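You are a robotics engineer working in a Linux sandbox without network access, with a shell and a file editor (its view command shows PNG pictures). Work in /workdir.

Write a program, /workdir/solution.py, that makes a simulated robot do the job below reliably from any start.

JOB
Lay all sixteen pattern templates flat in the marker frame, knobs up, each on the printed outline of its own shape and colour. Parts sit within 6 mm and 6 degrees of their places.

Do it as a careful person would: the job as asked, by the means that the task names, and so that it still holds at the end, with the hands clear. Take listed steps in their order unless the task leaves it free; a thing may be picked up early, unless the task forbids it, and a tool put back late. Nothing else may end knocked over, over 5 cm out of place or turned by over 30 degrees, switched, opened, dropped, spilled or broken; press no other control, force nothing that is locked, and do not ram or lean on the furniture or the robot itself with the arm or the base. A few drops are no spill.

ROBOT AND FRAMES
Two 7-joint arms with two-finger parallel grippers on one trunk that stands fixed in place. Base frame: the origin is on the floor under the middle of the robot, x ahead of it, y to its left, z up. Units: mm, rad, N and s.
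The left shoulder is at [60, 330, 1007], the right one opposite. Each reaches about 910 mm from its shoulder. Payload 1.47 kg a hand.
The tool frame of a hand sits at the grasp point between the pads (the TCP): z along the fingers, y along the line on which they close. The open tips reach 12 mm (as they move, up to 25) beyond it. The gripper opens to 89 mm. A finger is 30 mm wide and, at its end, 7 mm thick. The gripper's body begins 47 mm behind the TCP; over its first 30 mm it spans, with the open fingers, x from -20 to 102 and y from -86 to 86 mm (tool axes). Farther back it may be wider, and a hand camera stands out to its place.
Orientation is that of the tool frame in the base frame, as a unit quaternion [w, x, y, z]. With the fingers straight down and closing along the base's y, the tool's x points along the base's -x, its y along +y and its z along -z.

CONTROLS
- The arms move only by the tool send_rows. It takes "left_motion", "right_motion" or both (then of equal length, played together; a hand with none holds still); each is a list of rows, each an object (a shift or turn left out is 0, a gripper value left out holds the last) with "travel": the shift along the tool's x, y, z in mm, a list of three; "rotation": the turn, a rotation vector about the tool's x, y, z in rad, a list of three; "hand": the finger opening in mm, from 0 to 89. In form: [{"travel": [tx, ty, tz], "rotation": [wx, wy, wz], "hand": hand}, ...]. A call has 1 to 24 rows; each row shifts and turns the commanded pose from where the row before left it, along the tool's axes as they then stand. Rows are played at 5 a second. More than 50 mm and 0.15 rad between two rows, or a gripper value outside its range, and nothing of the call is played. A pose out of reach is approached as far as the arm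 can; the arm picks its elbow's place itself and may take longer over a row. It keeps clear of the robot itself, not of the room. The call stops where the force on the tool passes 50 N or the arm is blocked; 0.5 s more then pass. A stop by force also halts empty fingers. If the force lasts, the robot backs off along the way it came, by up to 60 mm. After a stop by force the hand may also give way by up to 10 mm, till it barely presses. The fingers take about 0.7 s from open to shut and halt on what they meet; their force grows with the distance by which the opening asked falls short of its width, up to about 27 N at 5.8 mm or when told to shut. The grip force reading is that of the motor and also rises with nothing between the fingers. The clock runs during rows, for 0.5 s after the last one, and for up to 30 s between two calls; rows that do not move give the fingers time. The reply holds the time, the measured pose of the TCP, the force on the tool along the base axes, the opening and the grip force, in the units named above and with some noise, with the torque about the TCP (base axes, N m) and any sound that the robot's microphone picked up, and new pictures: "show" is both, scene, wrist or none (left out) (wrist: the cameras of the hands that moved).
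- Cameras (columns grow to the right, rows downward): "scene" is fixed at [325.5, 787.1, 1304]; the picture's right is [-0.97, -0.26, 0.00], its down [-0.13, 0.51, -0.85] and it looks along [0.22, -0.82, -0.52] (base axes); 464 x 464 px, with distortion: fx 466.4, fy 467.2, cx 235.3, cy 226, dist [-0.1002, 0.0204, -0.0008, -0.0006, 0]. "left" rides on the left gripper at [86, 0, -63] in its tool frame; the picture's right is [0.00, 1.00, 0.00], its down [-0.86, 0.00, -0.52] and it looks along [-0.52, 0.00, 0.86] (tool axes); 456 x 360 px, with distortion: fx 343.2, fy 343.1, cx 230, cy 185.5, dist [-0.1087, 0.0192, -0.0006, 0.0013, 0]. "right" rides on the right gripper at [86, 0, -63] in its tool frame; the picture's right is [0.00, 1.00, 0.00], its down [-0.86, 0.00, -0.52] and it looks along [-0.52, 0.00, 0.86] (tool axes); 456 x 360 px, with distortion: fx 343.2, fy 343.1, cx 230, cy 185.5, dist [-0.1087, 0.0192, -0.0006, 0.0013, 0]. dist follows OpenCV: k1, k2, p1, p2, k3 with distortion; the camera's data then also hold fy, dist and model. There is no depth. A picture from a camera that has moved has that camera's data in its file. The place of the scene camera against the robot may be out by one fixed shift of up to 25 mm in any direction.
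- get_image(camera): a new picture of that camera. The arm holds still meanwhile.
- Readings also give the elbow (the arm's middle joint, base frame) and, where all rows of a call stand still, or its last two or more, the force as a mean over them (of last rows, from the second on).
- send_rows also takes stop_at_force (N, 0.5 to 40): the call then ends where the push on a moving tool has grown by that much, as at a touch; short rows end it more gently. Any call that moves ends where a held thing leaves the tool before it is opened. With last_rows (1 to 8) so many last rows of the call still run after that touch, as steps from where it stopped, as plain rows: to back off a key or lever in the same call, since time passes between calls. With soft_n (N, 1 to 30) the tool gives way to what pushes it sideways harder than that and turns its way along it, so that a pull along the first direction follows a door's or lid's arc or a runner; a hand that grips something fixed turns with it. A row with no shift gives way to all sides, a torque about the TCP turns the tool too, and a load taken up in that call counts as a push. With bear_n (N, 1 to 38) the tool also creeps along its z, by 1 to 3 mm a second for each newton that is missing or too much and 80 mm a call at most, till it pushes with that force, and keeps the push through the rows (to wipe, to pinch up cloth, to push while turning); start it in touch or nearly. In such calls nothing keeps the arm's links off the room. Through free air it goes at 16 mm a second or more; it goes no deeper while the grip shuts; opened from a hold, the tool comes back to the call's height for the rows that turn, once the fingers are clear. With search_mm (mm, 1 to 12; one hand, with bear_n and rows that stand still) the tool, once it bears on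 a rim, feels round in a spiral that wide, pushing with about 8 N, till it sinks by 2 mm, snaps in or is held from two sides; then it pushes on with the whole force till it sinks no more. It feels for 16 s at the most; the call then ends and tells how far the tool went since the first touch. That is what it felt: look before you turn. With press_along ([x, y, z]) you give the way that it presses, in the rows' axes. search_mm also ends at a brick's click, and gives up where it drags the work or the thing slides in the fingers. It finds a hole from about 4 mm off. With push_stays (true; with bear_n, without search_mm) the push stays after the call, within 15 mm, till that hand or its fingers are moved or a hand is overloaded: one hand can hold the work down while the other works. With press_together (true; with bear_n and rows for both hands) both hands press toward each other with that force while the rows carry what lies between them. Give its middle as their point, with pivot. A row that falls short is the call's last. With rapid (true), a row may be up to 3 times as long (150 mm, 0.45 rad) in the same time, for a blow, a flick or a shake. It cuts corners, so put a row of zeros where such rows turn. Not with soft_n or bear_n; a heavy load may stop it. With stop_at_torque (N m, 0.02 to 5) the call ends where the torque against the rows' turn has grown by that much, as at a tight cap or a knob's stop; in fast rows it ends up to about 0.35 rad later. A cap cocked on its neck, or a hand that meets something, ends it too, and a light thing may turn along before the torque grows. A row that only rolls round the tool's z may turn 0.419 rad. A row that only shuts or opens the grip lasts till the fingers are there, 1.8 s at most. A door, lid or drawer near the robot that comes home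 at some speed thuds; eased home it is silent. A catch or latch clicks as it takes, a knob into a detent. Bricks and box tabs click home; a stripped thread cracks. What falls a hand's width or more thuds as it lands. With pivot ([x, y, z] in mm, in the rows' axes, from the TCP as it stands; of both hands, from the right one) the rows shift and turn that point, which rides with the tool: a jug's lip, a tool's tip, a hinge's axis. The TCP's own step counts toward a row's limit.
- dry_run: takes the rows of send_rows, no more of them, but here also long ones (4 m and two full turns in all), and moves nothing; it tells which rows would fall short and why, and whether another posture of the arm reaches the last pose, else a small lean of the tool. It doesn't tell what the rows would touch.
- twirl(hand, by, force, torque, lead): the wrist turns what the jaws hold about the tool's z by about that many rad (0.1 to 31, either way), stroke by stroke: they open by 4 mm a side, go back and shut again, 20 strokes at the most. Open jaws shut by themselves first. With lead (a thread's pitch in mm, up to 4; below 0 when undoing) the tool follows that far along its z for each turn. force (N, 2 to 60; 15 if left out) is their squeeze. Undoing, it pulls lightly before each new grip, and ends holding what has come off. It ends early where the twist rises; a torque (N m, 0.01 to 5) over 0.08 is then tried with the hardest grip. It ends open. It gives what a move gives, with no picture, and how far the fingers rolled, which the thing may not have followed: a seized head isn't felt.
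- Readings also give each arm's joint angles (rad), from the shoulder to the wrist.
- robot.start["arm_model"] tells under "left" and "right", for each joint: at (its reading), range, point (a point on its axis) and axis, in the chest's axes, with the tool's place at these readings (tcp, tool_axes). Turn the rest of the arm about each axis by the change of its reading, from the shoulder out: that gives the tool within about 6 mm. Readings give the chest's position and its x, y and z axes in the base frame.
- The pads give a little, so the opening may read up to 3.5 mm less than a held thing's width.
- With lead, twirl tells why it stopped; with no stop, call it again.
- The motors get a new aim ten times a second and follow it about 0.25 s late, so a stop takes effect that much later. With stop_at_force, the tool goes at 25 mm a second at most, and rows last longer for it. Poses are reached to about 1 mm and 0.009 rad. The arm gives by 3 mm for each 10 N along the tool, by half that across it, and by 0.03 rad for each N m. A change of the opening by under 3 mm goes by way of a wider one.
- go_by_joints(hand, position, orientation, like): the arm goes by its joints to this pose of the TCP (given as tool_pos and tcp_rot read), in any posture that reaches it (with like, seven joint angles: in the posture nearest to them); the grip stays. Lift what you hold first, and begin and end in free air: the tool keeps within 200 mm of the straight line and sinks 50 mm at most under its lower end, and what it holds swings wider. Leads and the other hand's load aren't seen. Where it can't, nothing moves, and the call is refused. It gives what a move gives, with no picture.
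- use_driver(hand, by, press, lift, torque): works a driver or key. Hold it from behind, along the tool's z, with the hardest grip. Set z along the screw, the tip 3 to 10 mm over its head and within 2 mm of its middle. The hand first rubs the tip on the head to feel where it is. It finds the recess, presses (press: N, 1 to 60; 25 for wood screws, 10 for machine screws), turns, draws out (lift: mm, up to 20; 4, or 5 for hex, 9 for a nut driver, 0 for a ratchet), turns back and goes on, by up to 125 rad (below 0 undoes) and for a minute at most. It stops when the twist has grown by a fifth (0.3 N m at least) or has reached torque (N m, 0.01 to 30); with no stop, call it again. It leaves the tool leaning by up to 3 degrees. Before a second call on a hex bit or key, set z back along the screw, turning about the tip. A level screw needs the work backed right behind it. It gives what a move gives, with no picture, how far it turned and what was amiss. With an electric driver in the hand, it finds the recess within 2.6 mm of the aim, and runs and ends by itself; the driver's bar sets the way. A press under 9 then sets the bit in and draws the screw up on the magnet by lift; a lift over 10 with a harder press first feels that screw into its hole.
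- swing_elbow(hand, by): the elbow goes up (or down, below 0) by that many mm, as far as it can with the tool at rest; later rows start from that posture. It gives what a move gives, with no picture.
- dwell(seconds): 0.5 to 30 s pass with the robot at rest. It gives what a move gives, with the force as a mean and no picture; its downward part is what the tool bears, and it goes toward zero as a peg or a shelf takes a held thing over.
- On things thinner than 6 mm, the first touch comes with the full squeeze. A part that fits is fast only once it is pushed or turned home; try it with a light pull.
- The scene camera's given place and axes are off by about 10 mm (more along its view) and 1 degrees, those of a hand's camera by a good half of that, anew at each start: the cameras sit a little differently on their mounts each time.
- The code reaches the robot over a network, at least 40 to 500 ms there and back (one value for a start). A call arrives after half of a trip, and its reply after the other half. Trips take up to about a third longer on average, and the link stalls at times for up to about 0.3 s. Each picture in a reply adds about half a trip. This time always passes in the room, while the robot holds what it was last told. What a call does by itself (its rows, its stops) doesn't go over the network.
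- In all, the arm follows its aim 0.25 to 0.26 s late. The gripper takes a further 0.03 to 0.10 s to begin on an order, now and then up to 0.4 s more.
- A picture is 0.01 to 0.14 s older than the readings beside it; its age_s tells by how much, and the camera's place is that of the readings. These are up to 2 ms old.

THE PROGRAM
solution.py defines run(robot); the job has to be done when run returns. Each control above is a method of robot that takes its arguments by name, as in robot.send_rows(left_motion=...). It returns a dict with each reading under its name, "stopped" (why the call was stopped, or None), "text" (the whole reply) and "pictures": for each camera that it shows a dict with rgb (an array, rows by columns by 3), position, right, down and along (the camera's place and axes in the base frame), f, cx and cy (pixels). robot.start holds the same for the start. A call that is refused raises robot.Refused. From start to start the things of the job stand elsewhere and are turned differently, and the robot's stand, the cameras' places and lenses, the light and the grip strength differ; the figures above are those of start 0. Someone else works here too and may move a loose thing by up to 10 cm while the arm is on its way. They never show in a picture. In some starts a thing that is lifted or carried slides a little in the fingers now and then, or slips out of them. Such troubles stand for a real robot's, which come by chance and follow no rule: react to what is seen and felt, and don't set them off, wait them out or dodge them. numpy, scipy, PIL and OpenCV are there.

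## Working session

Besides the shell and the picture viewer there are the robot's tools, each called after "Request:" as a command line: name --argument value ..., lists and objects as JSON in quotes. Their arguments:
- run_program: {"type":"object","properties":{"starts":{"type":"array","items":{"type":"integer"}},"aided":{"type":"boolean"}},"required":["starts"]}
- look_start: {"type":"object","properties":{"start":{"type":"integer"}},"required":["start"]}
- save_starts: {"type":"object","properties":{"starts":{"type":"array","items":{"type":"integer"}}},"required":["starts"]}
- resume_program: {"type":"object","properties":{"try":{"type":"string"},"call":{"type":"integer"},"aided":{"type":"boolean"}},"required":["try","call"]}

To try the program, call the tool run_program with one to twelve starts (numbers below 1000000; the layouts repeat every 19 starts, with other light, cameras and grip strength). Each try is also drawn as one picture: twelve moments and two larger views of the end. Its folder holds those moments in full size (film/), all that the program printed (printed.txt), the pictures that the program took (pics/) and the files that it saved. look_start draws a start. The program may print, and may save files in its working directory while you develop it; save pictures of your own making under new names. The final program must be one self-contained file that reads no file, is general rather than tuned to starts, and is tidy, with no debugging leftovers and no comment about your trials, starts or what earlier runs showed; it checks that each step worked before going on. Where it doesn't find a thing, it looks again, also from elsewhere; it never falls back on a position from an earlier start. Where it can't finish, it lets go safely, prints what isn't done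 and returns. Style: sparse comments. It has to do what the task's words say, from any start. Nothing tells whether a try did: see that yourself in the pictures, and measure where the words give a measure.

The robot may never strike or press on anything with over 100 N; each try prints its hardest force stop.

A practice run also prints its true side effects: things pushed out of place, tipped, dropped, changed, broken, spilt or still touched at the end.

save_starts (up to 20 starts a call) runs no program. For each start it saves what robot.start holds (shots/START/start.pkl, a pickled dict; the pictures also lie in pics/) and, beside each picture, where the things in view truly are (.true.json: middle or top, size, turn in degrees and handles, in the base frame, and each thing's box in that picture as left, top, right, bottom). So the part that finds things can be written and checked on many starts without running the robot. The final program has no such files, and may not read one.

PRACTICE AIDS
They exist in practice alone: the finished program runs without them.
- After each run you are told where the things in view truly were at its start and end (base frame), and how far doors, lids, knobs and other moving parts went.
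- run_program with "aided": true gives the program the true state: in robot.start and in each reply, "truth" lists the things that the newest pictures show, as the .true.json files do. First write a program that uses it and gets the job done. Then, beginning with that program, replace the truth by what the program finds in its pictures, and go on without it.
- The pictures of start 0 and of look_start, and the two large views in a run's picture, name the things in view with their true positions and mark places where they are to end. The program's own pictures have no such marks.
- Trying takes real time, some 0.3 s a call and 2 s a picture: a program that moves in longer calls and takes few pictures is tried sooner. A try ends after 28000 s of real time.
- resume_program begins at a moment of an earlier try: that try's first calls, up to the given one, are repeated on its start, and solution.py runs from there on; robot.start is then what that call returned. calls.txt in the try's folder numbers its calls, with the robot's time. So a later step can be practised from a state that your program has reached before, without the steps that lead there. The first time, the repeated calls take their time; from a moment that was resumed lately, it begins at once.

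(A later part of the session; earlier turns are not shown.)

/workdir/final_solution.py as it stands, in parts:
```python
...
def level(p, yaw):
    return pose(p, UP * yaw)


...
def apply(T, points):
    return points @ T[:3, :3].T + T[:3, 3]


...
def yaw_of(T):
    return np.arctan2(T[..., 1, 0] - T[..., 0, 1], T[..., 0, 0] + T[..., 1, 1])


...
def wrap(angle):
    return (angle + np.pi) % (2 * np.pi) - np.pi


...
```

Request:
run_program --starts '[190,381,572,763,954,1145,1336,1527,1718,1909]' --aided false

```text
start 190: the program ran to its end; ended at 831 s after 443 calls; force stops 0; side effects: none; picture: runs/021_start190/film.png
truly, at the start (base frame, mm): marker frame middle [604.0, -65.0, 758.0], turned -91.0 degrees; orange back template middle [728.0, 298.0, 763.0], turned -1.0 degrees; orange front template middle [646.0, -453.0, 763.0], turned 86.0 degrees; orange zip facing template middle [505.0, -495.0, 763.0], turned 176.0 degrees; orange band template middle [436.0, 36.0, 759.0], turned -85.0 degrees; teal zip facing template middle [468.0, 333.0, 763.0], turned -173.0 degrees; teal back template middle [759.0, -493.0, 763.0], turned -179.0 degrees; teal front template middle [812.0, 2.0, 757.0], turned -93.0 degrees; teal flap template middle [651.0, -304.0, 763.0], turned -91.0 degrees; teal band template middle [489.0, 208.0, 763.0], turned -21.0 degrees; orange gusset template middle [631.0, 163.0, 763.0], turned -94.0 degrees; orange gusset template middle [550.0, -352.0, 763.0], turned 13.0 degrees; orange flap template middle [494.0, -553.0, 751.0], turned 0.0 degrees; teal gusset template middle [795.0, -411.0, 760.0], turned 66.0 degrees; teal gusset template middle [616.0, 397.0, 758.0], turned 56.0 degrees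; orange tab template middle [783.0, 206.0, 763.0], turned 28.0 degrees
truly, at the end (base frame, mm): marker frame middle [604.0, -65.0, 758.0], turned -91.0 degrees; orange back template middle [666.0, 30.0, 771.0], turned -91.0 degrees; orange front template middle [590.0, 31.0, 771.0], turned 89.0 degrees; orange zip facing template middle [543.0, 32.0, 771.0], turned -91.0 degrees; orange band template middle [514.0, 33.0, 771.0], turned 89.0 degrees; teal zip facing template middle [696.0, -73.0, 771.0], turned 89.0 degrees; teal back template middle [647.0, -71.0, 771.0], turned 89.0 degrees; teal front template middle [587.0, -69.0, 771.0], turned -91.0 degrees; teal flap template middle [542.0, -69.0, 771.0], turned -91.0 degrees; teal band template middle [511.0, -68.0, 771.0], turned 89.0 degrees; orange gusset template middle [663.0, -148.0, 771.0], turned -91.0 degrees; orange gusset template middle [662.0, -187.0, 771.0], turned 89.0 degrees; orange flap template middle [593.0, -166.0, 771.0], turned -90.0 degrees; teal gusset template middle [534.0, -135.0, 771.0], turned -91.0 degrees; teal gusset template middle [533.0, -160.0, 771.0], turned 89.0 degrees; orange tab template middle [551.0, -197.0, 771.0], turned -92.0 degrees
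All sixteen templates lie flat on their outlines.

start 381: the program ran to its end; ended at 1000 s after 444 calls; force stops 0; side effects: none; picture: runs/021_start381/film.png
truly, at the start (base frame, mm): marker frame middle [504.0, -22.0, 758.0], turned -91.0 degrees; orange back template middle [682.0, 364.0, 763.0], turned 51.0 degrees; orange front template middle [634.0, -269.0, 763.0], turned -91.0 degrees; orange zip facing template middle [362.0, -497.0, 751.0], turned -34.0 degrees; orange band template middle [435.0, 185.0, 763.0], turned -1.0 degrees; teal zip facing template middle [335.0, 217.0, 751.0], turned -93.0 degrees; teal back template middle [652.0, -445.0, 763.0], turned -151.0 degrees; teal front template middle [700.0, 230.0, 761.0], turned -114.0 degrees; teal flap template middle [552.0, -260.0, 763.0], turned -91.0 degrees; teal band template middle [582.0, 219.0, 763.0], turned -91.0 degrees; orange gusset template middle [496.0, 261.0, 763.0], turned -91.0 degrees; orange gusset template middle [474.0, -256.0, 763.0], turned -1.0 degrees; orange flap template middle [507.0, -513.0, 751.0], turned 93.0 degrees; teal gusset template middle [711.0, -174.0, 751.0], turned 8.0 degrees; teal gusset template middle [569.0, 367.0, 763.0], turned 5.0 degrees; orange tab template middle [498.0, 460.0, 751.0], turned 92.0 degrees
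truly, at the end (base frame, mm): marker frame middle [504.0, -21.0, 758.0], turned -91.0 degrees; orange back template middle [567.0, 73.0, 771.0], turned -91.0 degrees; orange front template middle [491.0, 75.0, 771.0], turned 89.0 degrees; orange zip facing template middle [444.0, 76.0, 771.0], turned -91.0 degrees; orange band template middle [415.0, 76.0, 771.0], turned -91.0 degrees; teal zip facing template middle [597.0, -27.0, 771.0], turned -91.0 degrees; teal back template middle [549.0, -27.0, 771.0], turned 89.0 degrees; teal front template middle [488.0, -26.0, 771.0], turned -91.0 degrees; teal flap template middle [442.0, -25.0, 771.0], turned -91.0 degrees; teal band template middle [411.0, -24.0, 771.0], turned 89.0 degrees; orange gusset template middle [563.0, -144.0, 771.0], turned 89.0 degrees; orange gusset template middle [564.0, -104.0, 771.0], turned -91.0 degrees; orange flap template middle [495.0, -123.0, 771.0], turned -91.0 degrees; teal gusset template middle [435.0, -92.0, 771.0], turned -91.0 degrees; teal gusset template middle [435.0, -117.0, 771.0], turned 89.0 degrees; orange tab template middle [415.0, -153.0, 771.0], turned 89.0 degrees
All sixteen templates lie flat on their outlines.

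start 572: the program ran to its end; ended at 1074 s after 493 calls; force stops 0; side effects: none; picture: runs/021_start572/film.png
truly, at the start (base frame, mm): marker frame middle [614.0, -154.0, 758.0], turned -90.0 degrees; orange back template middle [757.0, 271.0, 763.0], turned 88.0 degrees; orange front template middle [811.0, -125.0, 760.0], turned 76.0 degrees; orange zip facing template middle [522.0, -497.0, 763.0], turned -26.0 degrees; orange band template middle [485.0, 53.0, 763.0], turned 163.0 degrees; teal zip facing template middle [461.0, 300.0, 760.0], turned 132.0 degrees; teal back template middle [755.0, -434.0, 763.0], turned -180.0 degrees; teal front template middle [807.0, 101.0, 760.0], turned -95.0 degrees; teal flap template middle [787.0, -579.0, 763.0], turned -109.0 degrees; teal band template middle [701.0, 77.0, 763.0], turned 2.0 degrees; orange gusset template middle [600.0, 128.0, 763.0], turned -90.0 degrees; orange gusset template middle [589.0, -389.0, 763.0], turned 0.0 degrees; orange flap template middle [676.0, -571.0, 763.0], turned -161.0 degrees; teal gusset template middle [812.0, -326.0, 760.0], turned 104.0 degrees; teal gusset template middle [623.0, 271.0, 763.0], turned -32.0 degrees; orange tab template middle [556.0, 224.0, 763.0], turned -90.0 degrees
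truly, at the end (base frame, mm): marker frame middle [614.0, -154.0, 758.0], turned -90.0 degrees; orange back template middle [675.0, -57.0, 771.0], turned -90.0 degrees; orange front template middle [599.0, -58.0, 771.0], turned 90.0 degrees; orange zip facing template middle [552.0, -58.0, 771.0], turned -90.0 degrees; orange band template middle [523.0, -58.0, 771.0], turned -90.0 degrees; teal zip facing template middle [707.0, -158.0, 771.0], turned 90.0 degrees; teal back template middle [659.0, -158.0, 771.0], turned 90.0 degrees; teal front template middle [598.0, -158.0, 771.0], turned -90.0 degrees; teal flap template middle [552.0, -160.0, 771.0], turned -90.0 degrees; teal band template middle [521.0, -159.0, 771.0], turned 90.0 degrees; orange gusset template middle [676.0, -274.0, 771.0], turned 90.0 degrees; orange gusset template middle [676.0, -235.0, 771.0], turned -90.0 degrees; orange flap template middle [607.0, -255.0, 771.0], turned -90.0 degrees; teal gusset template middle [546.0, -225.0, 771.0], turned -89.0 degrees; teal gusset template middle [546.0, -251.0, 771.0], turned 90.0 degrees; orange tab template middle [528.0, -287.0, 771.0], turned 90.0 degrees
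All sixteen templates lie flat on their outlines.

start 763: the program ran to its end; ended at 972 s after 487 calls; force stops 0; side effects: none; picture: runs/021_start763/film.png
truly, at the start (base frame, mm): marker frame middle [511.0, -5.0, 758.0], turned -89.0 degrees; orange back template middle [675.0, 321.0, 763.0], turned 110.0 degrees; orange front template middle [699.0, -87.0, 763.0], turned -117.0 degrees; orange zip facing template middle [441.0, -466.0, 760.0], turned 118.0 degrees; orange band template middle [432.0, 461.0, 759.0], turned 85.0 degrees; teal zip facing template middle [519.0, 475.0, 758.0], turned -80.0 degrees; teal back template middle [644.0, -377.0, 763.0], turned -89.0 degrees; teal front template middle [705.0, 182.0, 759.0], turned 85.0 degrees; teal flap template middle [569.0, -242.0, 763.0], turned -89.0 degrees; teal band template middle [580.0, 304.0, 763.0], turned -75.0 degrees; orange gusset template middle [390.0, 277.0, 763.0], turned 67.0 degrees; orange gusset template middle [491.0, -240.0, 763.0], turned 1.0 degrees; orange flap template middle [558.0, -414.0, 763.0], turned -81.0 degrees; teal gusset template middle [395.0, -232.0, 763.0], turned -177.0 degrees; teal gusset template middle [367.0, 400.0, 763.0], turned 20.0 degrees; orange tab template middle [598.0, 469.0, 751.0], turned 148.0 degrees
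truly, at the end (base frame, mm): marker frame middle [511.0, -5.0, 758.0], turned -89.0 degrees; orange back template middle [570.0, 92.0, 771.0], turned -89.0 degrees; orange front template middle [494.0, 91.0, 771.0], turned 92.0 degrees; orange zip facing template middle [447.0, 90.0, 771.0], turned 91.0 degrees; orange band template middle [418.0, 89.0, 771.0], turned 91.0 degrees; teal zip facing template middle [604.0, -7.0, 771.0], turned -89.0 degrees; teal back template middle [556.0, -9.0, 771.0], turned 91.0 degrees; teal front template middle [494.0, -10.0, 771.0], turned -89.0 degrees; teal flap template middle [449.0, -11.0, 771.0], turned -89.0 degrees; teal band template middle [418.0, -12.0, 771.0], turned 91.0 degrees; orange gusset template middle [574.0, -85.0, 771.0], turned -89.0 degrees; orange gusset template middle [575.0, -124.0, 771.0], turned 91.0 degrees; orange flap template middle [506.0, -106.0, 771.0], turned -88.0 degrees; teal gusset template middle [445.0, -103.0, 771.0], turned 91.0 degrees; teal gusset template middle [445.0, -78.0, 771.0], turned -89.0 degrees; orange tab template middle [427.0, -140.0, 771.0], turned 91.0 degrees
Trying again with the orange tab: the template is not where it was.
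All sixteen templates lie flat on their outlines.

start 954: the program ran to its end; ended at 919 s after 525 calls; force stops 0; side effects: none; picture: runs/021_start954/film.png
truly, at the start (base frame, mm): marker frame middle [615.0, -32.0, 758.0], turned -93.0 degrees; orange back template middle [632.0, 340.0, 763.0], turned 0.0 degrees; orange front template middle [644.0, -271.0, 763.0], turned -90.0 degrees; orange zip facing template middle [359.0, -122.0, 763.0], turned -61.0 degrees; orange band template middle [423.0, 145.0, 763.0], turned 177.0 degrees; teal zip facing template middle [399.0, 449.0, 758.0], turned -94.0 degrees; teal back template middle [613.0, -423.0, 763.0], turned -4.0 degrees; teal front template middle [488.0, 251.0, 763.0], turned -17.0 degrees; teal flap template middle [493.0, -362.0, 763.0], turned 38.0 degrees; teal band template middle [664.0, 201.0, 763.0], turned 128.0 degrees; orange gusset template middle [410.0, 19.0, 763.0], turned 158.0 degrees; orange gusset template middle [484.0, -259.0, 763.0], turned 0.0 degrees; orange flap template middle [486.0, -514.0, 751.0], turned 134.0 degrees; teal gusset template middle [723.0, -410.0, 751.0], turned -20.0 degrees; teal gusset template middle [570.0, 451.0, 751.0], turned 80.0 degrees; orange tab template middle [387.0, 305.0, 763.0], turned 70.0 degrees
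truly, at the end (base frame, mm): marker frame middle [615.0, -32.0, 758.0], turned -93.0 degrees; orange back template middle [681.0, 60.0, 771.0], turned -93.0 degrees; orange front template middle [605.0, 64.0, 771.0], turned 87.0 degrees; orange zip facing template middle [559.0, 67.0, 771.0], turned 87.0 degrees; orange band template middle [529.0, 69.0, 771.0], turned 87.0 degrees; teal zip facing template middle [707.0, -42.0, 771.0], turned 86.0 degrees; teal back template middle [658.0, -39.0, 771.0], turned 87.0 degrees; teal front template middle [598.0, -37.0, 771.0], turned -93.0 degrees; teal flap template middle [553.0, -34.0, 771.0], turned -93.0 degrees; teal band template middle [522.0, -32.0, 771.0], turned 87.0 degrees; orange gusset template middle [669.0, -156.0, 771.0], turned 87.0 degrees; orange gusset template middle [671.0, -117.0, 771.0], turned -93.0 degrees; orange flap template middle [601.0, -133.0, 771.0], turned -93.0 degrees; teal gusset template middle [542.0, -100.0, 771.0], turned -93.0 degrees; teal gusset template middle [541.0, -125.0, 771.0], turned 87.0 degrees; orange tab template middle [520.0, -160.0, 771.0], turned 87.0 degrees
Trying again with the orange tab: the fingers missed the template.
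Trying again with the orange tab: the arm fell short.
Trying again with the orange tab: the arm fell short.
All sixteen templates lie flat on their outlines.

start 1145: the program ran to its end; ended at 889 s after 517 calls; force stops 0; side effects: none; picture: runs/021_start1145/film.png
truly, at the start (base frame, mm): marker frame middle [660.0, -125.0, 758.0], turned -4.0 degrees; orange back template middle [786.0, 279.0, 763.0], turned 102.0 degrees; orange front template middle [740.0, -338.0, 763.0], turned -89.0 degrees; orange zip facing template middle [444.0, -462.0, 762.0], turned -106.0 degrees; orange band template middle [600.0, 103.0, 763.0], turned 92.0 degrees; teal zip facing template middle [456.0, 350.0, 762.0], turned 127.0 degrees; teal back template middle [732.0, -469.0, 763.0], turned -89.0 degrees; teal front template middle [761.0, 68.0, 763.0], turned 180.0 degrees; teal flap template middle [764.0, -556.0, 751.0], turned 173.0 degrees; teal band template middle [666.0, 122.0, 763.0], turned -85.0 degrees; orange gusset template middle [524.0, 190.0, 763.0], turned -156.0 degrees; orange gusset template middle [516.0, -324.0, 763.0], turned -69.0 degrees; orange flap template middle [642.0, -465.0, 763.0], turned -89.0 degrees; teal gusset template middle [547.0, -434.0, 763.0], turned -89.0 degrees; teal gusset template middle [667.0, 258.0, 763.0], turned 8.0 degrees; orange tab template middle [630.0, 356.0, 759.0], turned 94.0 degrees
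truly, at the end (base frame, mm): marker frame middle [659.0, -125.0, 758.0], turned -4.0 degrees; orange back template middle [568.0, -58.0, 771.0], turned -4.0 degrees; orange front template middle [563.0, -133.0, 771.0], turned 176.0 degrees; orange zip facing template middle [560.0, -180.0, 771.0], turned -4.0 degrees; orange band template middle [557.0, -209.0, 771.0], turned -4.0 degrees; teal zip facing template middle [671.0, -33.0, 771.0], turned 176.0 degrees; teal back template middle [667.0, -81.0, 771.0], turned 176.0 degrees; teal front template middle [663.0, -143.0, 771.0], turned -4.0 degrees; teal flap template middle [660.0, -187.0, 771.0], turned -4.0 degrees; teal band template middle [658.0, -219.0, 771.0], turned 176.0 degrees; orange gusset template middle [784.0, -73.0, 771.0], turned 176.0 degrees; orange gusset template middle [745.0, -70.0, 771.0], turned -4.0 degrees; orange flap template middle [760.0, -140.0, 771.0], turned -4.0 degrees; teal gusset template middle [751.0, -200.0, 771.0], turned 176.0 degrees; teal gusset template middle [726.0, -199.0, 771.0], turned -4.0 degrees; orange tab template middle [789.0, -185.0, 771.0], turned -4.0 degrees
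Trying again with the orange gusset: stopped in row 10 (right hand): the held thing left the tool; the commanded pose is now the measured one.
Trying again with the teal back: stopped in row 15 (right hand): the held thing left the tool; the commanded pose is now the measured one.
All sixteen templates lie flat on their outlines.

start 1336: the program ran to its end; ended at 870 s after 442 calls; force stops 0; side effects: none; picture: runs/021_start1336/film.png
truly, at the start (base frame, mm): marker frame middle [560.0, 0.0, 758.0], turned 177.0 degrees; orange back template middle [647.0, 405.0, 763.0], turned 20.0 degrees; orange front template middle [624.0, -251.0, 763.0], turned -91.0 degrees; orange zip facing template middle [463.0, -388.0, 763.0], turned -26.0 degrees; orange band template middle [355.0, 227.0, 763.0], turned 137.0 degrees; teal zip facing template middle [351.0, 330.0, 763.0], turned 4.0 degrees; teal back template middle [657.0, -445.0, 763.0], turned -150.0 degrees; teal front template middle [645.0, 259.0, 763.0], turned -14.0 degrees; teal flap template middle [532.0, -189.0, 763.0], turned 61.0 degrees; teal band template middle [329.0, 450.0, 756.0], turned 76.0 degrees; orange gusset template middle [483.0, 278.0, 763.0], turned -91.0 degrees; orange gusset template middle [403.0, -207.0, 763.0], turned -107.0 degrees; orange flap template middle [528.0, -493.0, 757.0], turned -71.0 degrees; teal gusset template middle [442.0, -507.0, 751.0], turned -156.0 degrees; teal gusset template middle [630.0, 177.0, 763.0], turned 91.0 degrees; orange tab template middle [445.0, 450.0, 758.0], turned 114.0 degrees
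truly, at the end (base frame, mm): marker frame middle [560.0, 0.0, 758.0], turned 177.0 degrees; orange back template middle [652.0, -66.0, 771.0], turned 177.0 degrees; orange front template middle [656.0, 9.0, 771.0], turned -3.0 degrees; orange zip facing template middle [659.0, 56.0, 771.0], turned 177.0 degrees; orange band template middle [661.0, 85.0, 771.0], turned -3.0 degrees; teal zip facing template middle [550.0, -93.0, 771.0], turned 177.0 degrees; teal back template middle [552.0, -45.0, 771.0], turned -3.0 degrees; teal front template middle [556.0, 17.0, 771.0], turned 177.0 degrees; teal flap template middle [558.0, 62.0, 771.0], turned 177.0 degrees; teal band template middle [560.0, 93.0, 771.0], turned -3.0 degrees; orange gusset template middle [436.0, -54.0, 771.0], turned -3.0 degrees; orange gusset template middle [475.0, -57.0, 771.0], turned 177.0 degrees; orange flap template middle [459.0, 13.0, 771.0], turned 177.0 degrees; teal gusset template middle [493.0, 72.0, 771.0], turned 177.0 degrees; teal gusset template middle [467.0, 74.0, 771.0], turned -3.0 degrees; orange tab template middle [430.0, 58.0, 771.0], turned 177.0 degrees
Trying again with the orange tab: stopped in row 15 (left hand): the held thing left the tool; the commanded pose is now the measured one.
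All sixteen templates lie flat on their outlines.

start 1527: the program ran to its end; ended at 974 s after 495 calls; force stops 0; side effects: none; picture: runs/021_start1527/film.png
truly, at the start (base frame, mm): marker frame middle [664.0, 12.0, 758.0], turned 7.0 degrees; orange back template middle [766.0, 386.0, 763.0], turned -162.0 degrees; orange front template middle [742.0, -215.0, 763.0], turned 106.0 degrees; orange zip facing template middle [503.0, -411.0, 763.0], turned -152.0 degrees; orange band template middle [474.0, 291.0, 763.0], turned -28.0 degrees; teal zip facing template middle [489.0, 451.0, 763.0], turned -169.0 degrees; teal back template middle [640.0, -352.0, 763.0], turned -84.0 degrees; teal front template middle [756.0, 261.0, 763.0], turned -91.0 degrees; teal flap template middle [659.0, -220.0, 763.0], turned -91.0 degrees; teal band template middle [656.0, 206.0, 763.0], turned -171.0 degrees; orange gusset template middle [604.0, 301.0, 763.0], turned -91.0 degrees; orange gusset template middle [581.0, -215.0, 763.0], turned -1.0 degrees; orange flap template middle [652.0, -456.0, 751.0], turned -164.0 degrees; teal gusset template middle [457.0, -295.0, 763.0], turned 140.0 degrees; teal gusset template middle [650.0, 400.0, 763.0], turned 169.0 degrees; orange tab template middle [610.0, 485.0, 751.0], turned 145.0 degrees
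truly, at the end (base frame, mm): marker frame middle [664.0, 12.0, 758.0], turned 7.0 degrees; orange back template middle [561.0, 61.0, 771.0], turned 7.0 degrees; orange front template middle [570.0, -15.0, 771.0], turned -173.0 degrees; orange zip facing template middle [577.0, -61.0, 771.0], turned 7.0 degrees; orange band template middle [580.0, -90.0, 771.0], turned -173.0 degrees; teal zip facing template middle [657.0, 105.0, 771.0], turned 7.0 degrees; teal back template middle [664.0, 57.0, 771.0], turned -173.0 degrees; teal front template middle [670.0, -4.0, 771.0], turned 7.0 degrees; teal flap template middle [676.0, -49.0, 771.0], turned 7.0 degrees; teal band template middle [680.0, -80.0, 771.0], turned 7.0 degrees; orange gusset template middle [776.0, 88.0, 771.0], turned -173.0 degrees; orange gusset template middle [737.0, 83.0, 771.0], turned 7.0 degrees; orange flap template middle [765.0, 16.0, 771.0], turned 7.0 degrees; teal gusset template middle [768.0, -43.0, 771.0], turned -173.0 degrees; teal gusset template middle [743.0, -47.0, 771.0], turned 7.0 degrees; orange tab template middle [807.0, -58.0, 771.0], turned -173.0 degrees
Trying again with the orange front: the fingers missed the template.
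Trying again with the orange tab: the template was not seen in the fingers.
All sixteen templates lie flat on their outlines.

start 1718: the program ran to its end; ended at 836 s after 491 calls; force stops 0; side effects: none; picture: runs/021_start1718/film.png
truly, at the start (base frame, mm): marker frame middle [678.0, -73.0, 758.0], turned -91.0 degrees; orange back template middle [798.0, 259.0, 763.0], turned -85.0 degrees; orange front template middle [844.0, -276.0, 763.0], turned 91.0 degrees; orange zip facing template middle [740.0, -456.0, 763.0], turned 140.0 degrees; orange band template middle [610.0, 134.0, 763.0], turned -1.0 degrees; teal zip facing template middle [543.0, 223.0, 763.0], turned 115.0 degrees; teal back template middle [656.0, -561.0, 751.0], turned -83.0 degrees; teal front template middle [841.0, 149.0, 763.0], turned -2.0 degrees; teal flap template middle [724.0, -312.0, 763.0], turned -91.0 degrees; teal band template middle [726.0, 123.0, 763.0], turned 8.0 degrees; orange gusset template middle [652.0, 217.0, 763.0], turned 138.0 degrees; orange gusset template middle [650.0, -331.0, 763.0], turned -9.0 degrees; orange flap template middle [549.0, -559.0, 757.0], turned 88.0 degrees; teal gusset template middle [863.0, -407.0, 759.0], turned -23.0 degrees; teal gusset template middle [685.0, 405.0, 751.0], turned 60.0 degrees; orange tab template middle [564.0, 400.0, 751.0], turned -107.0 degrees
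truly, at the end (base frame, mm): marker frame middle [678.0, -73.0, 758.0], turned -91.0 degrees; orange back template middle [741.0, 22.0, 771.0], turned -91.0 degrees; orange front template middle [665.0, 24.0, 771.0], turned 88.0 degrees; orange zip facing template middle [618.0, 25.0, 771.0], turned 89.0 degrees; orange band template middle [589.0, 25.0, 771.0], turned 89.0 degrees; teal zip facing template middle [770.0, -80.0, 771.0], turned 89.0 degrees; teal back template middle [722.0, -78.0, 771.0], turned 89.0 degrees; teal front template middle [661.0, -78.0, 771.0], turned -91.0 degrees; teal flap template middle [616.0, -76.0, 771.0], turned -91.0 degrees; teal band template middle [585.0, -75.0, 771.0], turned 89.0 degrees; orange gusset template middle [736.0, -156.0, 771.0], turned -91.0 degrees; orange gusset template middle [736.0, -195.0, 771.0], turned 89.0 degrees; orange flap template middle [668.0, -173.0, 771.0], turned -92.0 degrees; teal gusset template middle [608.0, -142.0, 771.0], turned -91.0 degrees; teal gusset template middle [607.0, -168.0, 771.0], turned 89.0 degrees; orange tab template middle [624.0, -204.0, 771.0], turned -91.0 degrees
Trying again with the orange band: stopped in row 10 (left hand): the held thing left the tool; the commanded pose is now the measured one.
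All sixteen templates lie flat on their outlines.

start 1909: the program ran to its end; ended at 918 s after 496 calls; force stops 0; side effects: none; picture: runs/021_start1909/film.png
truly, at the start (base frame, mm): marker frame middle [499.0, 18.0, 758.0], turned -89.0 degrees; orange back template middle [652.0, 479.0, 761.0], turned 153.0 degrees; orange front template middle [647.0, -393.0, 763.0], turned -80.0 degrees; orange zip facing template middle [480.0, -345.0, 763.0], turned -9.0 degrees; orange band template middle [727.0, 188.0, 751.0], turned 89.0 degrees; teal zip facing template middle [341.0, 263.0, 763.0], turned 103.0 degrees; teal back template middle [412.0, -476.0, 757.0], turned 67.0 degrees; teal front template middle [636.0, 265.0, 763.0], turned -89.0 degrees; teal flap template middle [670.0, -69.0, 763.0], turned 81.0 degrees; teal band template middle [367.0, 406.0, 763.0], turned -66.0 degrees; orange gusset template middle [466.0, 284.0, 763.0], turned -76.0 degrees; orange gusset template middle [662.0, -229.0, 763.0], turned -32.0 degrees; orange flap template middle [544.0, -473.0, 757.0], turned 67.0 degrees; teal gusset template middle [368.0, -226.0, 763.0], turned 18.0 degrees; teal gusset template middle [544.0, 452.0, 763.0], turned 14.0 degrees; orange tab template middle [557.0, 324.0, 763.0], turned -99.0 degrees
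truly, at the end (base frame, mm): marker frame middle [499.0, 18.0, 758.0], turned -89.0 degrees; orange back template middle [559.0, 115.0, 771.0], turned -89.0 degrees; orange front template middle [483.0, 114.0, 771.0], turned 91.0 degrees; orange zip facing template middle [436.0, 113.0, 771.0], turned 91.0 degrees; orange band template middle [407.0, 113.0, 771.0], turned -89.0 degrees; teal zip facing template middle [593.0, 15.0, 771.0], turned -89.0 degrees; teal back template middle [545.0, 14.0, 771.0], turned 91.0 degrees; teal front template middle [482.0, 12.0, 771.0], turned -89.0 degrees; teal flap template middle [438.0, 12.0, 771.0], turned -90.0 degrees; teal band template middle [407.0, 12.0, 771.0], turned -89.0 degrees; orange gusset template middle [562.0, -62.0, 771.0], turned -89.0 degrees; orange gusset template middle [562.0, -102.0, 771.0], turned 91.0 degrees; orange flap template middle [493.0, -83.0, 771.0], turned -90.0 degrees; teal gusset template middle [433.0, -80.0, 771.0], turned 91.0 degrees; teal gusset template middle [432.0, -53.0, 771.0], turned -89.0 degrees; orange tab template middle [451.0, -115.0, 771.0], turned -89.0 degrees
Trying again with the orange band: stopped in row 14 (left hand): the held thing left the tool; the commanded pose is now the measured one.
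Trying again with the teal front: stopped in row 1 (left hand): the held thing left the tool; the commanded pose is now the measured one.
Trying again with the teal front: stopped in row 8 (left hand): the held thing left the tool; the commanded pose is now the measured one.
All sixteen templates lie flat on their outlines.
```

```bash
cd /workdir && ls runs/021_start954 runs/021_start954/film && cat runs/021_start954/printed.txt && sed -n 1,110p solution.py && cat ev.py | head -60
```

```text
runs/021_start954:
calls.txt
film
film.png
pics
printed.txt
solution.py

runs/021_start954/film:
00_0s.png
01_39s.png
02_77s.png
03_115s.png
04_171s.png
05_241s.png
06_302s.png
07_417s.png
08_572s.png
09_708s.png
10_828s.png
11_919s.png
Trying again with the orange tab: the fingers missed the template.
Trying again with the orange tab: the arm fell short.
Trying again with the orange tab: the arm fell short.
All sixteen templates lie flat on their outlines.
"""Lays the sixteen pattern templates on their printed outlines in the marker frame.

The hand cameras are calibrated on the frame's print, and the templates are found by knob and outline.
Each is taken by its knob, measured in the fingers, lowered by touch and checked where it lies.
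"""
from collections import Counter
from contextlib import suppress

import cv2
import numpy as np
from scipy.ndimage import gaussian_filter1d
from scipy.optimize import least_squares
from scipy.spatial.transform import Rotation

UP = np.array([0.0, 0.0, 1.0])


# ---------------------------------------------------------------- poses

def pose(p=(0, 0, 0), rot=(0, 0, 0)):
    T = np.eye(4)
    T[:3, :3] = Rotation.from_rotvec(rot).as_matrix() if np.ndim(rot) == 1 else rot
    T[:3, 3] = p
    return T


def level(p, yaw):
    return pose(p, UP * yaw)


def inv(T):
    return pose(-T[:3, :3].T @ T[:3, 3], T[:3, :3].T)


def shifted(T, by):
    T = T.copy()
    T[..., :3, 3] += by
    return T


def apply(T, points):
    return points @ T[:3, :3].T + T[:3, 3]


def rotvec(R):
    return Rotation.from_matrix(R[..., :3, :3]).as_rotvec()


def yaw_of(T):
    return np.arctan2(T[..., 1, 0] - T[..., 0, 1], T[..., 0, 0] + T[..., 1, 1])


def tilt_of(T):
    return np.arccos(np.clip(T[..., 2, 2], -1, 1))


def wrap(angle):
    return (angle + np.pi) % (2 * np.pi) - np.pi


def unit(v):
    return v / np.maximum(np.linalg.norm(v, axis=-1, keepdims=True), 1e-9)


def raised(points, z):
    return np.concatenate([points, np.broadcast_to(z, points.shape[:-1])[..., None]], -1)


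def block_points(xs, ys, zs):
    return np.stack(np.meshgrid(xs, ys, zs), -1).reshape(-1, 3).astype(float)


def within(T, half, points):
    return (abs(apply(inv(T), points)[..., :2]) < half).all(-1)


def backed(tool, by=70.0):
    return tool @ pose((0, 0, -by))


def tool_turn(azimuth, lean):
    """Fingers down, leaning toward the azimuth; with lean > 0 the camera is on the high side."""
    c, s = np.cos(lean), np.sin(lean)
    return level((0, 0, 0), azimuth)[:3, :3] @ np.array([[c, 0, s], [0, -1, 0], [s, 0, -c]])


# ---------------------------------------------------------------- the kit

PLATE, HEIGHT, KNOB = 5.0, 23.0, 7.0
BEVEL, CHAMFER = 0.17, 1.4
STEEP = 0.85  # tilted by more than this, a template lies on its side
FRAME_INNER, FRAME_OUTER = np.array([150.5, 105.5]), np.array([162.5, 117.5])
FRAME_BASE, FRAME_RIM = 8.0, 5.0
BOARD_HALF, BOARD_THICK = np.array([170.0, 440.0]), 12.0


def rectangle(x0, y0, x1, y1):
    return np.array([(x0, y0), (x1, y0), (x1, y1), (x0, y1)], float)


def rounded(w, h, r):
    a = np.linspace(0, np.pi / 2, 6)
    right = np.stack([w - r + r * np.cos(a), h - r + r * np.sin(a)], 1)
    return np.vstack([[(0, 0), (w, 0)], right, right[::-1] * (-1, 1) + (w, 0)])


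def pointed(w, h, tip):
    return [(tip, 0), (w - tip, 0), (w, h / 2), (w - tip, h), (tip, h), (0, h / 2)]


# events of a stress run
import sys,glob,re
for d in sorted(glob.glob(f'runs/{sys.argv[1]}' + '*' * ('start' not in sys.argv[1]))):
    print('==',d);on=False
    for l in open(d+'/log.txt'):
        l=re.sub(r'(\d)\.\d+',r'\1',re.sub(r' +',' ',l.strip())) if 'search' not in l else re.sub(r' +',' ',l.strip())
        mv=re.match(r'\d+ (orange|teal) ',l);on|=bool(mv) or 'FLIP' in l
        if on and (any(k in l for k in('FLIP','FRAME','TROUBLE','SWEEP','found','set down','touched','blocked','putting','REFUSED')) or ('search' in l and 'None' not in l) or (mv and 'slot [' in l)): print(l[:100])
```

View /workdir/runs/021_start954/film.png

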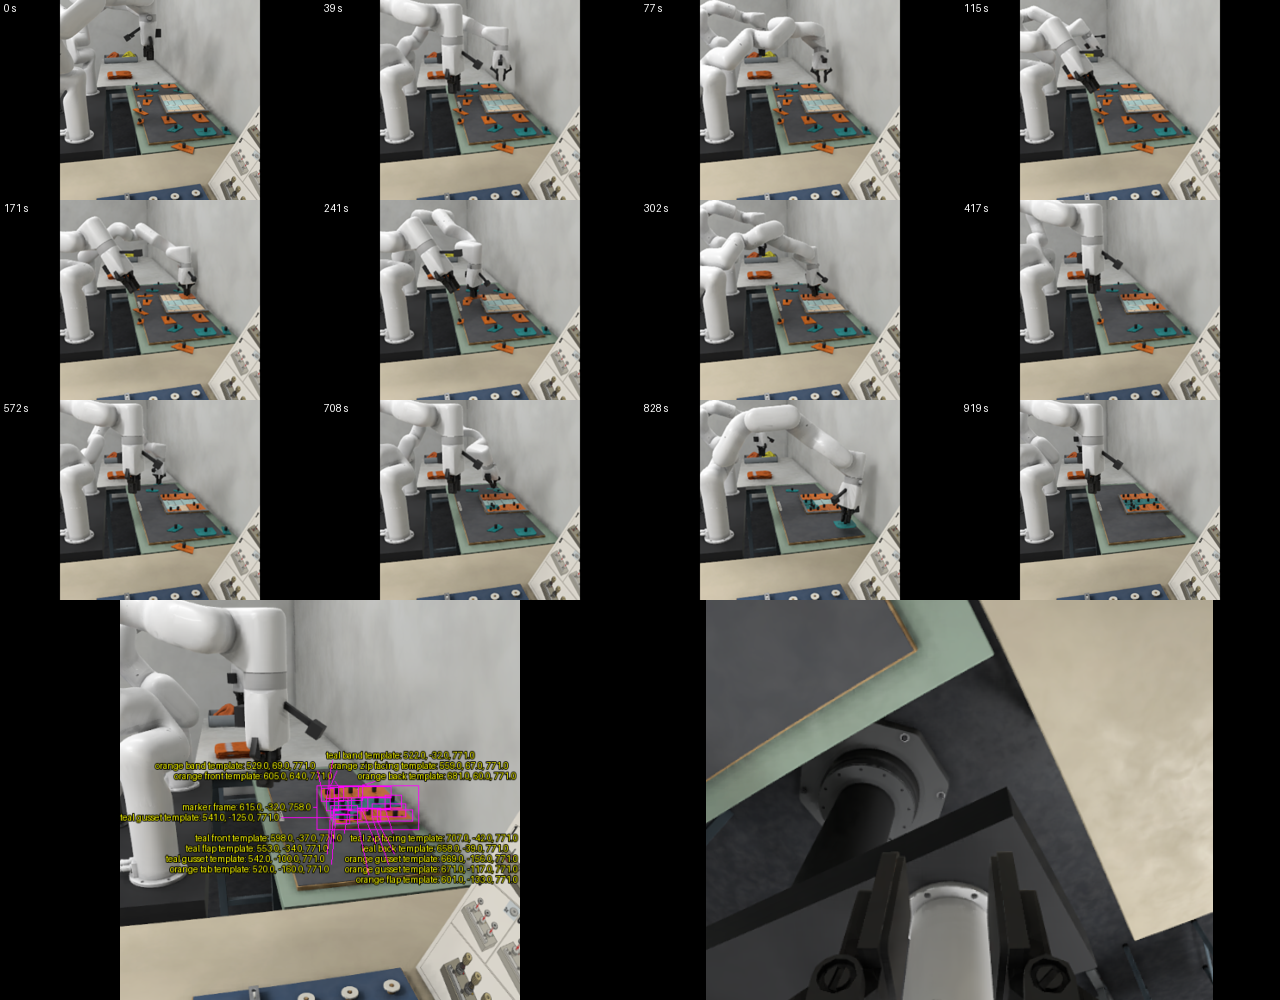

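```bash
cd /workdir && sed -n 110,200p solution.py && ls runs/021_start954/pics | tail -12 && tail -12 runs/021_start954/calls.txt | cut -c1-200
```

```text
def normals(outline):
    e = unit(np.roll(outline, -1, 0) - outline)
    return np.stack([e[:, 1], -e[:, 0]], 1)


def inset(outline, by):
    n = normals(outline)
    m = np.roll(n, 1, 0)
    return outline - by * (n + m) / (1 + (n * m).sum(1))[:, None]


def edge_points(outline, spacing, margin):
    points, outward = [], []
    for a, b, n in zip(outline, np.roll(outline, -1, 0), normals(outline)):
        length = np.linalg.norm(b - a)
        count = int((length - 2 * margin) / spacing) + 1
        for t in np.linspace(margin, length - margin, count) if count > 1 else [length / 2]:
            points.append(a + (b - a) * t / length)
            outward.append(n)
    return np.array(points), np.array(outward)


class Solid:
    """An upright convex prism at a pose."""

    def __init__(self, outline, low, high, T, colour=None):
        n = normals(outline)
        faces = np.vstack([raised(n, 0.0), UP, -UP])
        self.faces = faces @ T[:3, :3].T
        self.offsets = np.r_[(n * outline).sum(1), high, -low] + self.faces @ T[:3, 3]
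        self.corners = apply(T, np.vstack([raised(outline, low), raised(outline, high)]))
        self.low, self.high = self.corners.min(0), self.corners.max(0)
        self.colour = colour

    def distance(self, points):
        return (points @ self.faces.T - self.offsets).max(-1)

    def crossed(self, points, eye, margin, begin=0.0):
        """Whether the lines from the points to the eye pass through it."""
        depth = self.offsets + margin - points @ self.faces.T
        rate = (eye - points) @ self.faces.T
        t = depth / np.where(abs(rate) < 1e-9, 1e-9, rate)
        enter = np.where(rate < -1e-9, t, -np.inf).max(1)
        leave = np.where(rate < -1e-9, np.inf, t).min(1)
        return np.maximum(enter, begin) < np.minimum(leave, 1.0)


RING = np.stack([np.cos(np.arange(16) * np.pi / 8), np.sin(np.arange(16) * np.pi / 8)], 1)


class Shape:
    """A template's outline about its knob, which stands on the centroid."""

    def __init__(self, name, cell, symmetric=False):
        cell = np.array(cell, float)
        m = cv2.moments(cell.astype(np.float32))
        self.centroid = np.array([m["m10"], m["m01"]]) / m["m00"]
        self.name, self.colour = name, name.split()[0]
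        self.outline = inset(cell, 0.5) - self.centroid
        self.turns = (0.0, np.pi) if symmetric else (0.0,)
        self.points, self.outward = edge_points(self.outline, 3.0, 2.0)
        self.rim = np.vstack([self.outline, self.points])

    def solids(self, T):
        return [Solid(self.outline, 0, PLATE, T, self.colour), Solid(RING * KNOB, PLATE, HEIGHT, T)]


SHAPES = {s.name: s for s in [
    Shape("orange back", rounded(110, 90, 24)),
    Shape("orange front", rounded(110, 60, 24)),
    Shape("orange zip facing", rectangle(0, 0, 110, 30), True),
    Shape("orange band", pointed(110, 30, 11), True),
    Shape("orange gusset", [(0, 0), (60, 0), (40, 90), (0, 90)]),
    Shape("orange flap", [(0, 0), (100, 0), (84, 45), (16, 45)]),
    Shape("orange tab", [(0, 0), (36, 0), (36, 25.5), (26, 37.5), (10, 37.5), (0, 25.5)]),
    Shape("teal back", rounded(90, 72, 20)),
    Shape("teal front", rounded(90, 48, 20)),
    Shape("teal zip facing", rectangle(0, 0, 90, 26), True),
    Shape("teal band", pointed(90, 26, 11), True),
    Shape("teal gusset", [(0, 0), (38, 0), (26, 75), (0, 75)]),
    Shape("teal flap", [(0, 0), (90, 0), (76, 38), (14, 38)]),
]}


class Slot:
    """A printed outline in the frame's axes, and how far its template is packed toward the rim."""

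    def __init__(self, name, corner, degrees, pack):
        self.shape = SHAPES[name]
        self.T = level((*corner, 0), np.radians(degrees)) @ pose((*self.shape.centroid, 0))
567_right.json
567_right.png
569_right.json
569_right.png
571_right.json
571_right.png
574_left.json
574_left.png
576_left.json
576_left.png
578_left.json
578_left.png
498 892.9 s go_by_joints
499 893.7 s send_rows
500 898.9 s go_by_joints
501 899.8 s send_rows
502 903.3 s go_by_joints
503 905.4 s go_by_joints
504 906.3 s send_rows
505 908.8 s go_by_joints
506 909.6 s send_rows
507 911.6 s go_by_joints
508 912.4 s send_rows
509 918.8 s go_by_joints
```

```bash
cd /workdir && sed -n 200,240p solution.py; grep -n "def run" -A60 solution.py | tail -70; grep -n "def audit\|def inspect\|def verify\|def check" solution.py
```

```text
        self.T = level((*corner, 0), np.radians(degrees)) @ pose((*self.shape.centroid, 0))
        self.outline = apply(self.T, raised(self.shape.outline, 0.0))[:, :2]
        self.pack = np.array(pack, float)


# In laying order. Packing outward gathers the 1 mm gaps round the last piece of each column.
SLOTS = [
    Slot("orange back", (-40, 105), 180, (-1, 1)),
    Slot("orange band", (-150, -105), 0, (-1, -1)),
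    Slot("orange zip facing", (-150, -75), 0, (-1, -2)),
    Slot("orange front", (-150, -45), 0, (-1, 0)),
    Slot("orange gusset", (150, 105), 180, (1, 1)),
    Slot("orange gusset", (50, 15), 0, (2, 1)),
    Slot("orange tab", (114, -105), 0, (1, -1)),
    Slot("orange tab", (150, -30), 180, (1, -1.5)),
    Slot("teal gusset", (114, -30), 180, (1.7, -1)),
    Slot("teal gusset", (50, -105), 0, (2, -1)),
    Slot("orange flap", (150, 15), 180, (1, 0)),
    Slot("teal zip facing", (-40, 79), 0, (0, 1)),
    Slot("teal band", (-40, -105), 0, (0, -1)),
    Slot("teal flap", (50, -41), 180, (0, -2)),
    Slot("teal back", (-40, 7), 0, (0, 2)),
    Slot("teal front", (50, 7), 180, (0, 0)),
]


def rim_solids(T):
    (a, b), (c, d) = FRAME_INNER, FRAME_OUTER
    bars = [(-c, -d, -a, d), (a, -d, c, d), (-c, -d, c, -b), (-c, b, c, d)]
    return [Solid(rectangle(*bar), -FRAME_BASE, FRAME_RIM, T) for bar in bars]


# ---------------------------------------------------------------- the gripper

FINGERTIP = 25.3
OPEN, LOOSE = 28.0, 21.0
CAMERA = pose((86, 0, -63), np.array([[0, -0.8556, -0.5176], [1, 0, 0], [0, -0.5176, 0.8556]]))
MOUNT = pose(CAMERA[:3, :3].T @ CAMERA[:3, 3])


def finger_solids(tool, gap):
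2020:def run(robot):
2021-    job = Job(robot)
2022-    try:
2023-        job.work()
2024-        print("All sixteen templates lie flat on their outlines.")
2025-    except (GiveUp, robot.Refused, *SETBACKS) as trouble:
2026-        print("Not laid:", ", ".join(slot.shape.name for slot in job.bench.open_slots()), f"({trouble}).")
2027-    job.stand_clear()
1462:    def inspect(self, point):
1806:    def check_place(self, piece, view, least=0.65):
1840:    def check_grip(self, arm, piece, view):
```

```bash
cd /workdir && cat > chk.py <<'EOF'
import sys, numpy as np, solution as S
NAMES=["orange back","orange front","orange zip facing","orange band","teal zip facing","teal back","teal front","teal flap","teal band","orange gusset","orange gusset","orange flap","teal gusset","teal gusset","orange tab"]
for line in open(sys.argv[1]):
    if not line.strip(): continue
    s,*parts=line.split('|'); v=[np.array(p.split(),float) for p in parts]
    F=S.level((v[0][0],v[0][1],0),np.radians(v[0][2])); worst=(0,''); wa=(0,''); used=set()
    for n,p in zip(NAMES,v[1:]):
        c=[]
        for i,sl in enumerate(S.SLOTS):
            if sl.shape.name!=n: continue
            o=sl.outline; mid=S.apply(F,np.r_[(o.min(0)+o.max(0))/2,0])[:2]
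            a=min(abs(S.wrap(np.radians(p[2])-S.yaw_of(F@sl.T)+t)) for t in sl.shape.turns)
            c.append((np.linalg.norm(mid-p[:2]),np.degrees(a),i))
        d,a,i=min(c); used.add(i); worst=max(worst,(d,n)); wa=max(wa,(a,n))
    print(s,len(v)-1,len(used),'worst %.1f mm (%s)'%worst,'%.0f deg (%s)'%wa)
EOF
cat > r21.txt <<'EOF'
190|604 -65 -91|666 30 -91|590 31 89|543 32 -91|514 33 89|696 -73 89|647 -71 89|587 -69 -91|542 -69 -91|511 -68 89|663 -148 -91|662 -187 89|593 -166 -90|534 -135 -91|533 -160 89|551 -197 -92
381|504 -21 -91|567 73 -91|491 75 89|444 76 -91|415 76 -91|597 -27 -91|549 -27 89|488 -26 -91|442 -25 -91|411 -24 89|563 -144 89|564 -104 -91|495 -123 -91|435 -92 -91|435 -117 89|415 -153 89
572|614 -154 -90|675 -57 -90|599 -58 90|552 -58 -90|523 -58 -90|707 -158 90|659 -158 90|598 -158 -90|552 -160 -90|521 -159 90|676 -274 90|676 -235 -90|607 -255 -90|546 -225 -89|546 -251 90|528 -287 90
763|511 -5 -89|570 92 -89|494 91 92|447 90 91|418 89 91|604 -7 -89|556 -9 91|494 -10 -89|449 -11 -89|418 -12 91|574 -85 -89|575 -124 91|506 -106 -88|445 -103 91|445 -78 -89|427 -140 91
954|615 -32 -93|681 60 -93|605 64 87|559 67 87|529 69 87|707 -42 86|658 -39 87|598 -37 -93|553 -34 -93|522 -32 87|669 -156 87|671 -117 -93|601 -133 -93|542 -100 -93|541 -125 87|520 -160 87
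1145|659 -125 -4|568 -58 -4|563 -133 176|560 -180 -4|557 -209 -4|671 -33 176|667 -81 176|663 -143 -4|660 -187 -4|658 -219 176|784 -73 176|745 -70 -4|760 -140 -4|751 -200 176|726 -199 -4|789 -185 -4
1336|560 0 177|652 -66 177|656 9 -3|659 56 177|661 85 -3|550 -93 177|552 -45 -3|556 17 177|558 62 177|560 93 -3|436 -54 -3|475 -57 177|459 13 177|493 72 177|467 74 -3|430 58 177
1527|664 12 7|561 61 7|570 -15 -173|577 -61 7|580 -90 -173|657 105 7|664 57 -173|670 -4 7|676 -49 7|680 -80 7|776 88 -173|737 83 7|765 16 7|768 -43 -173|743 -47 7|807 -58 -173
1718|678 -73 -91|741 22 -91|665 24 88|618 25 89|589 25 89|770 -80 89|722 -78 89|661 -78 -91|616 -76 -91|585 -75 89|736 -156 -91|736 -195 89|668 -173 -92|608 -142 -91|607 -168 89|624 -204 -91
1909|499 18 -89|559 115 -89|483 114 91|436 113 91|407 113 -89|593 15 -89|545 14 91|482 12 -89|438 12 -90|407 12 -89|562 -62 -89|562 -102 91|493 -83 -90|433 -80 91|432 -53 -89|451 -115 -89
EOF
python chk.py r21.txt
cat > mont.py <<'EOF'
# last wrist picture that shows most of the frame, per try
import sys,glob,cv2,numpy as np
tiles=[]
for d in sorted(glob.glob(f'runs/{sys.argv[1]}_*'),key=lambda d:int(d.split('start')[1])):
    fs=sorted(glob.glob(d+'/pics/*.png'),key=lambda f:int(f.split('/')[-1].split('_')[0]))
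    fs=[f for f in fs if 'scene' not in f][-int(sys.argv[2]) if len(sys.argv)>2 else -7:]
    def score(f):
        h=cv2.cvtColor(cv2.imread(f),cv2.COLOR_BGR2HSV); m=(h[...,1]>120)&(h[...,2]>70)
        return m[8:-8,8:-8].sum()-25*(m[0].sum()+m[-1].sum()+m[:,0].sum()+m[:,-1].sum())*3
    f=max(fs,key=score); im=cv2.imread(f)
    cv2.putText(im,d.split('_')[1]+' '+f.split('/')[-1],(4,16),0,.5,(0,255,255),1); tiles.append(im)
while len(tiles)%4: tiles.append(np.zeros_like(tiles[0]))
cv2.imwrite(f'mont_{sys.argv[1]}.png',np.vstack([np.hstack(tiles[i:i+4]) for i in range(0,len(tiles),4)]))
EOF
python mont.py 021 3
```

```text
190 15 15 worst 2.8 mm (orange zip facing) 180 deg (teal front)
381 15 15 worst 3.2 mm (teal gusset) 180 deg (teal front)
572 15 15 worst 2.3 mm (orange gusset) 180 deg (teal front)
763 15 15 worst 2.9 mm (teal gusset) 180 deg (teal front)
954 15 15 worst 3.3 mm (teal gusset) 180 deg (teal front)
1145 15 15 worst 3.5 mm (teal gusset) 180 deg (teal front)
1336 15 15 worst 2.5 mm (orange tab) 180 deg (teal front)
1527 15 15 worst 2.4 mm (teal gusset) 180 deg (teal front)
1718 15 15 worst 3.0 mm (orange tab) 180 deg (teal front)
1909 15 15 worst 2.9 mm (teal back) 180 deg (teal front)
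```

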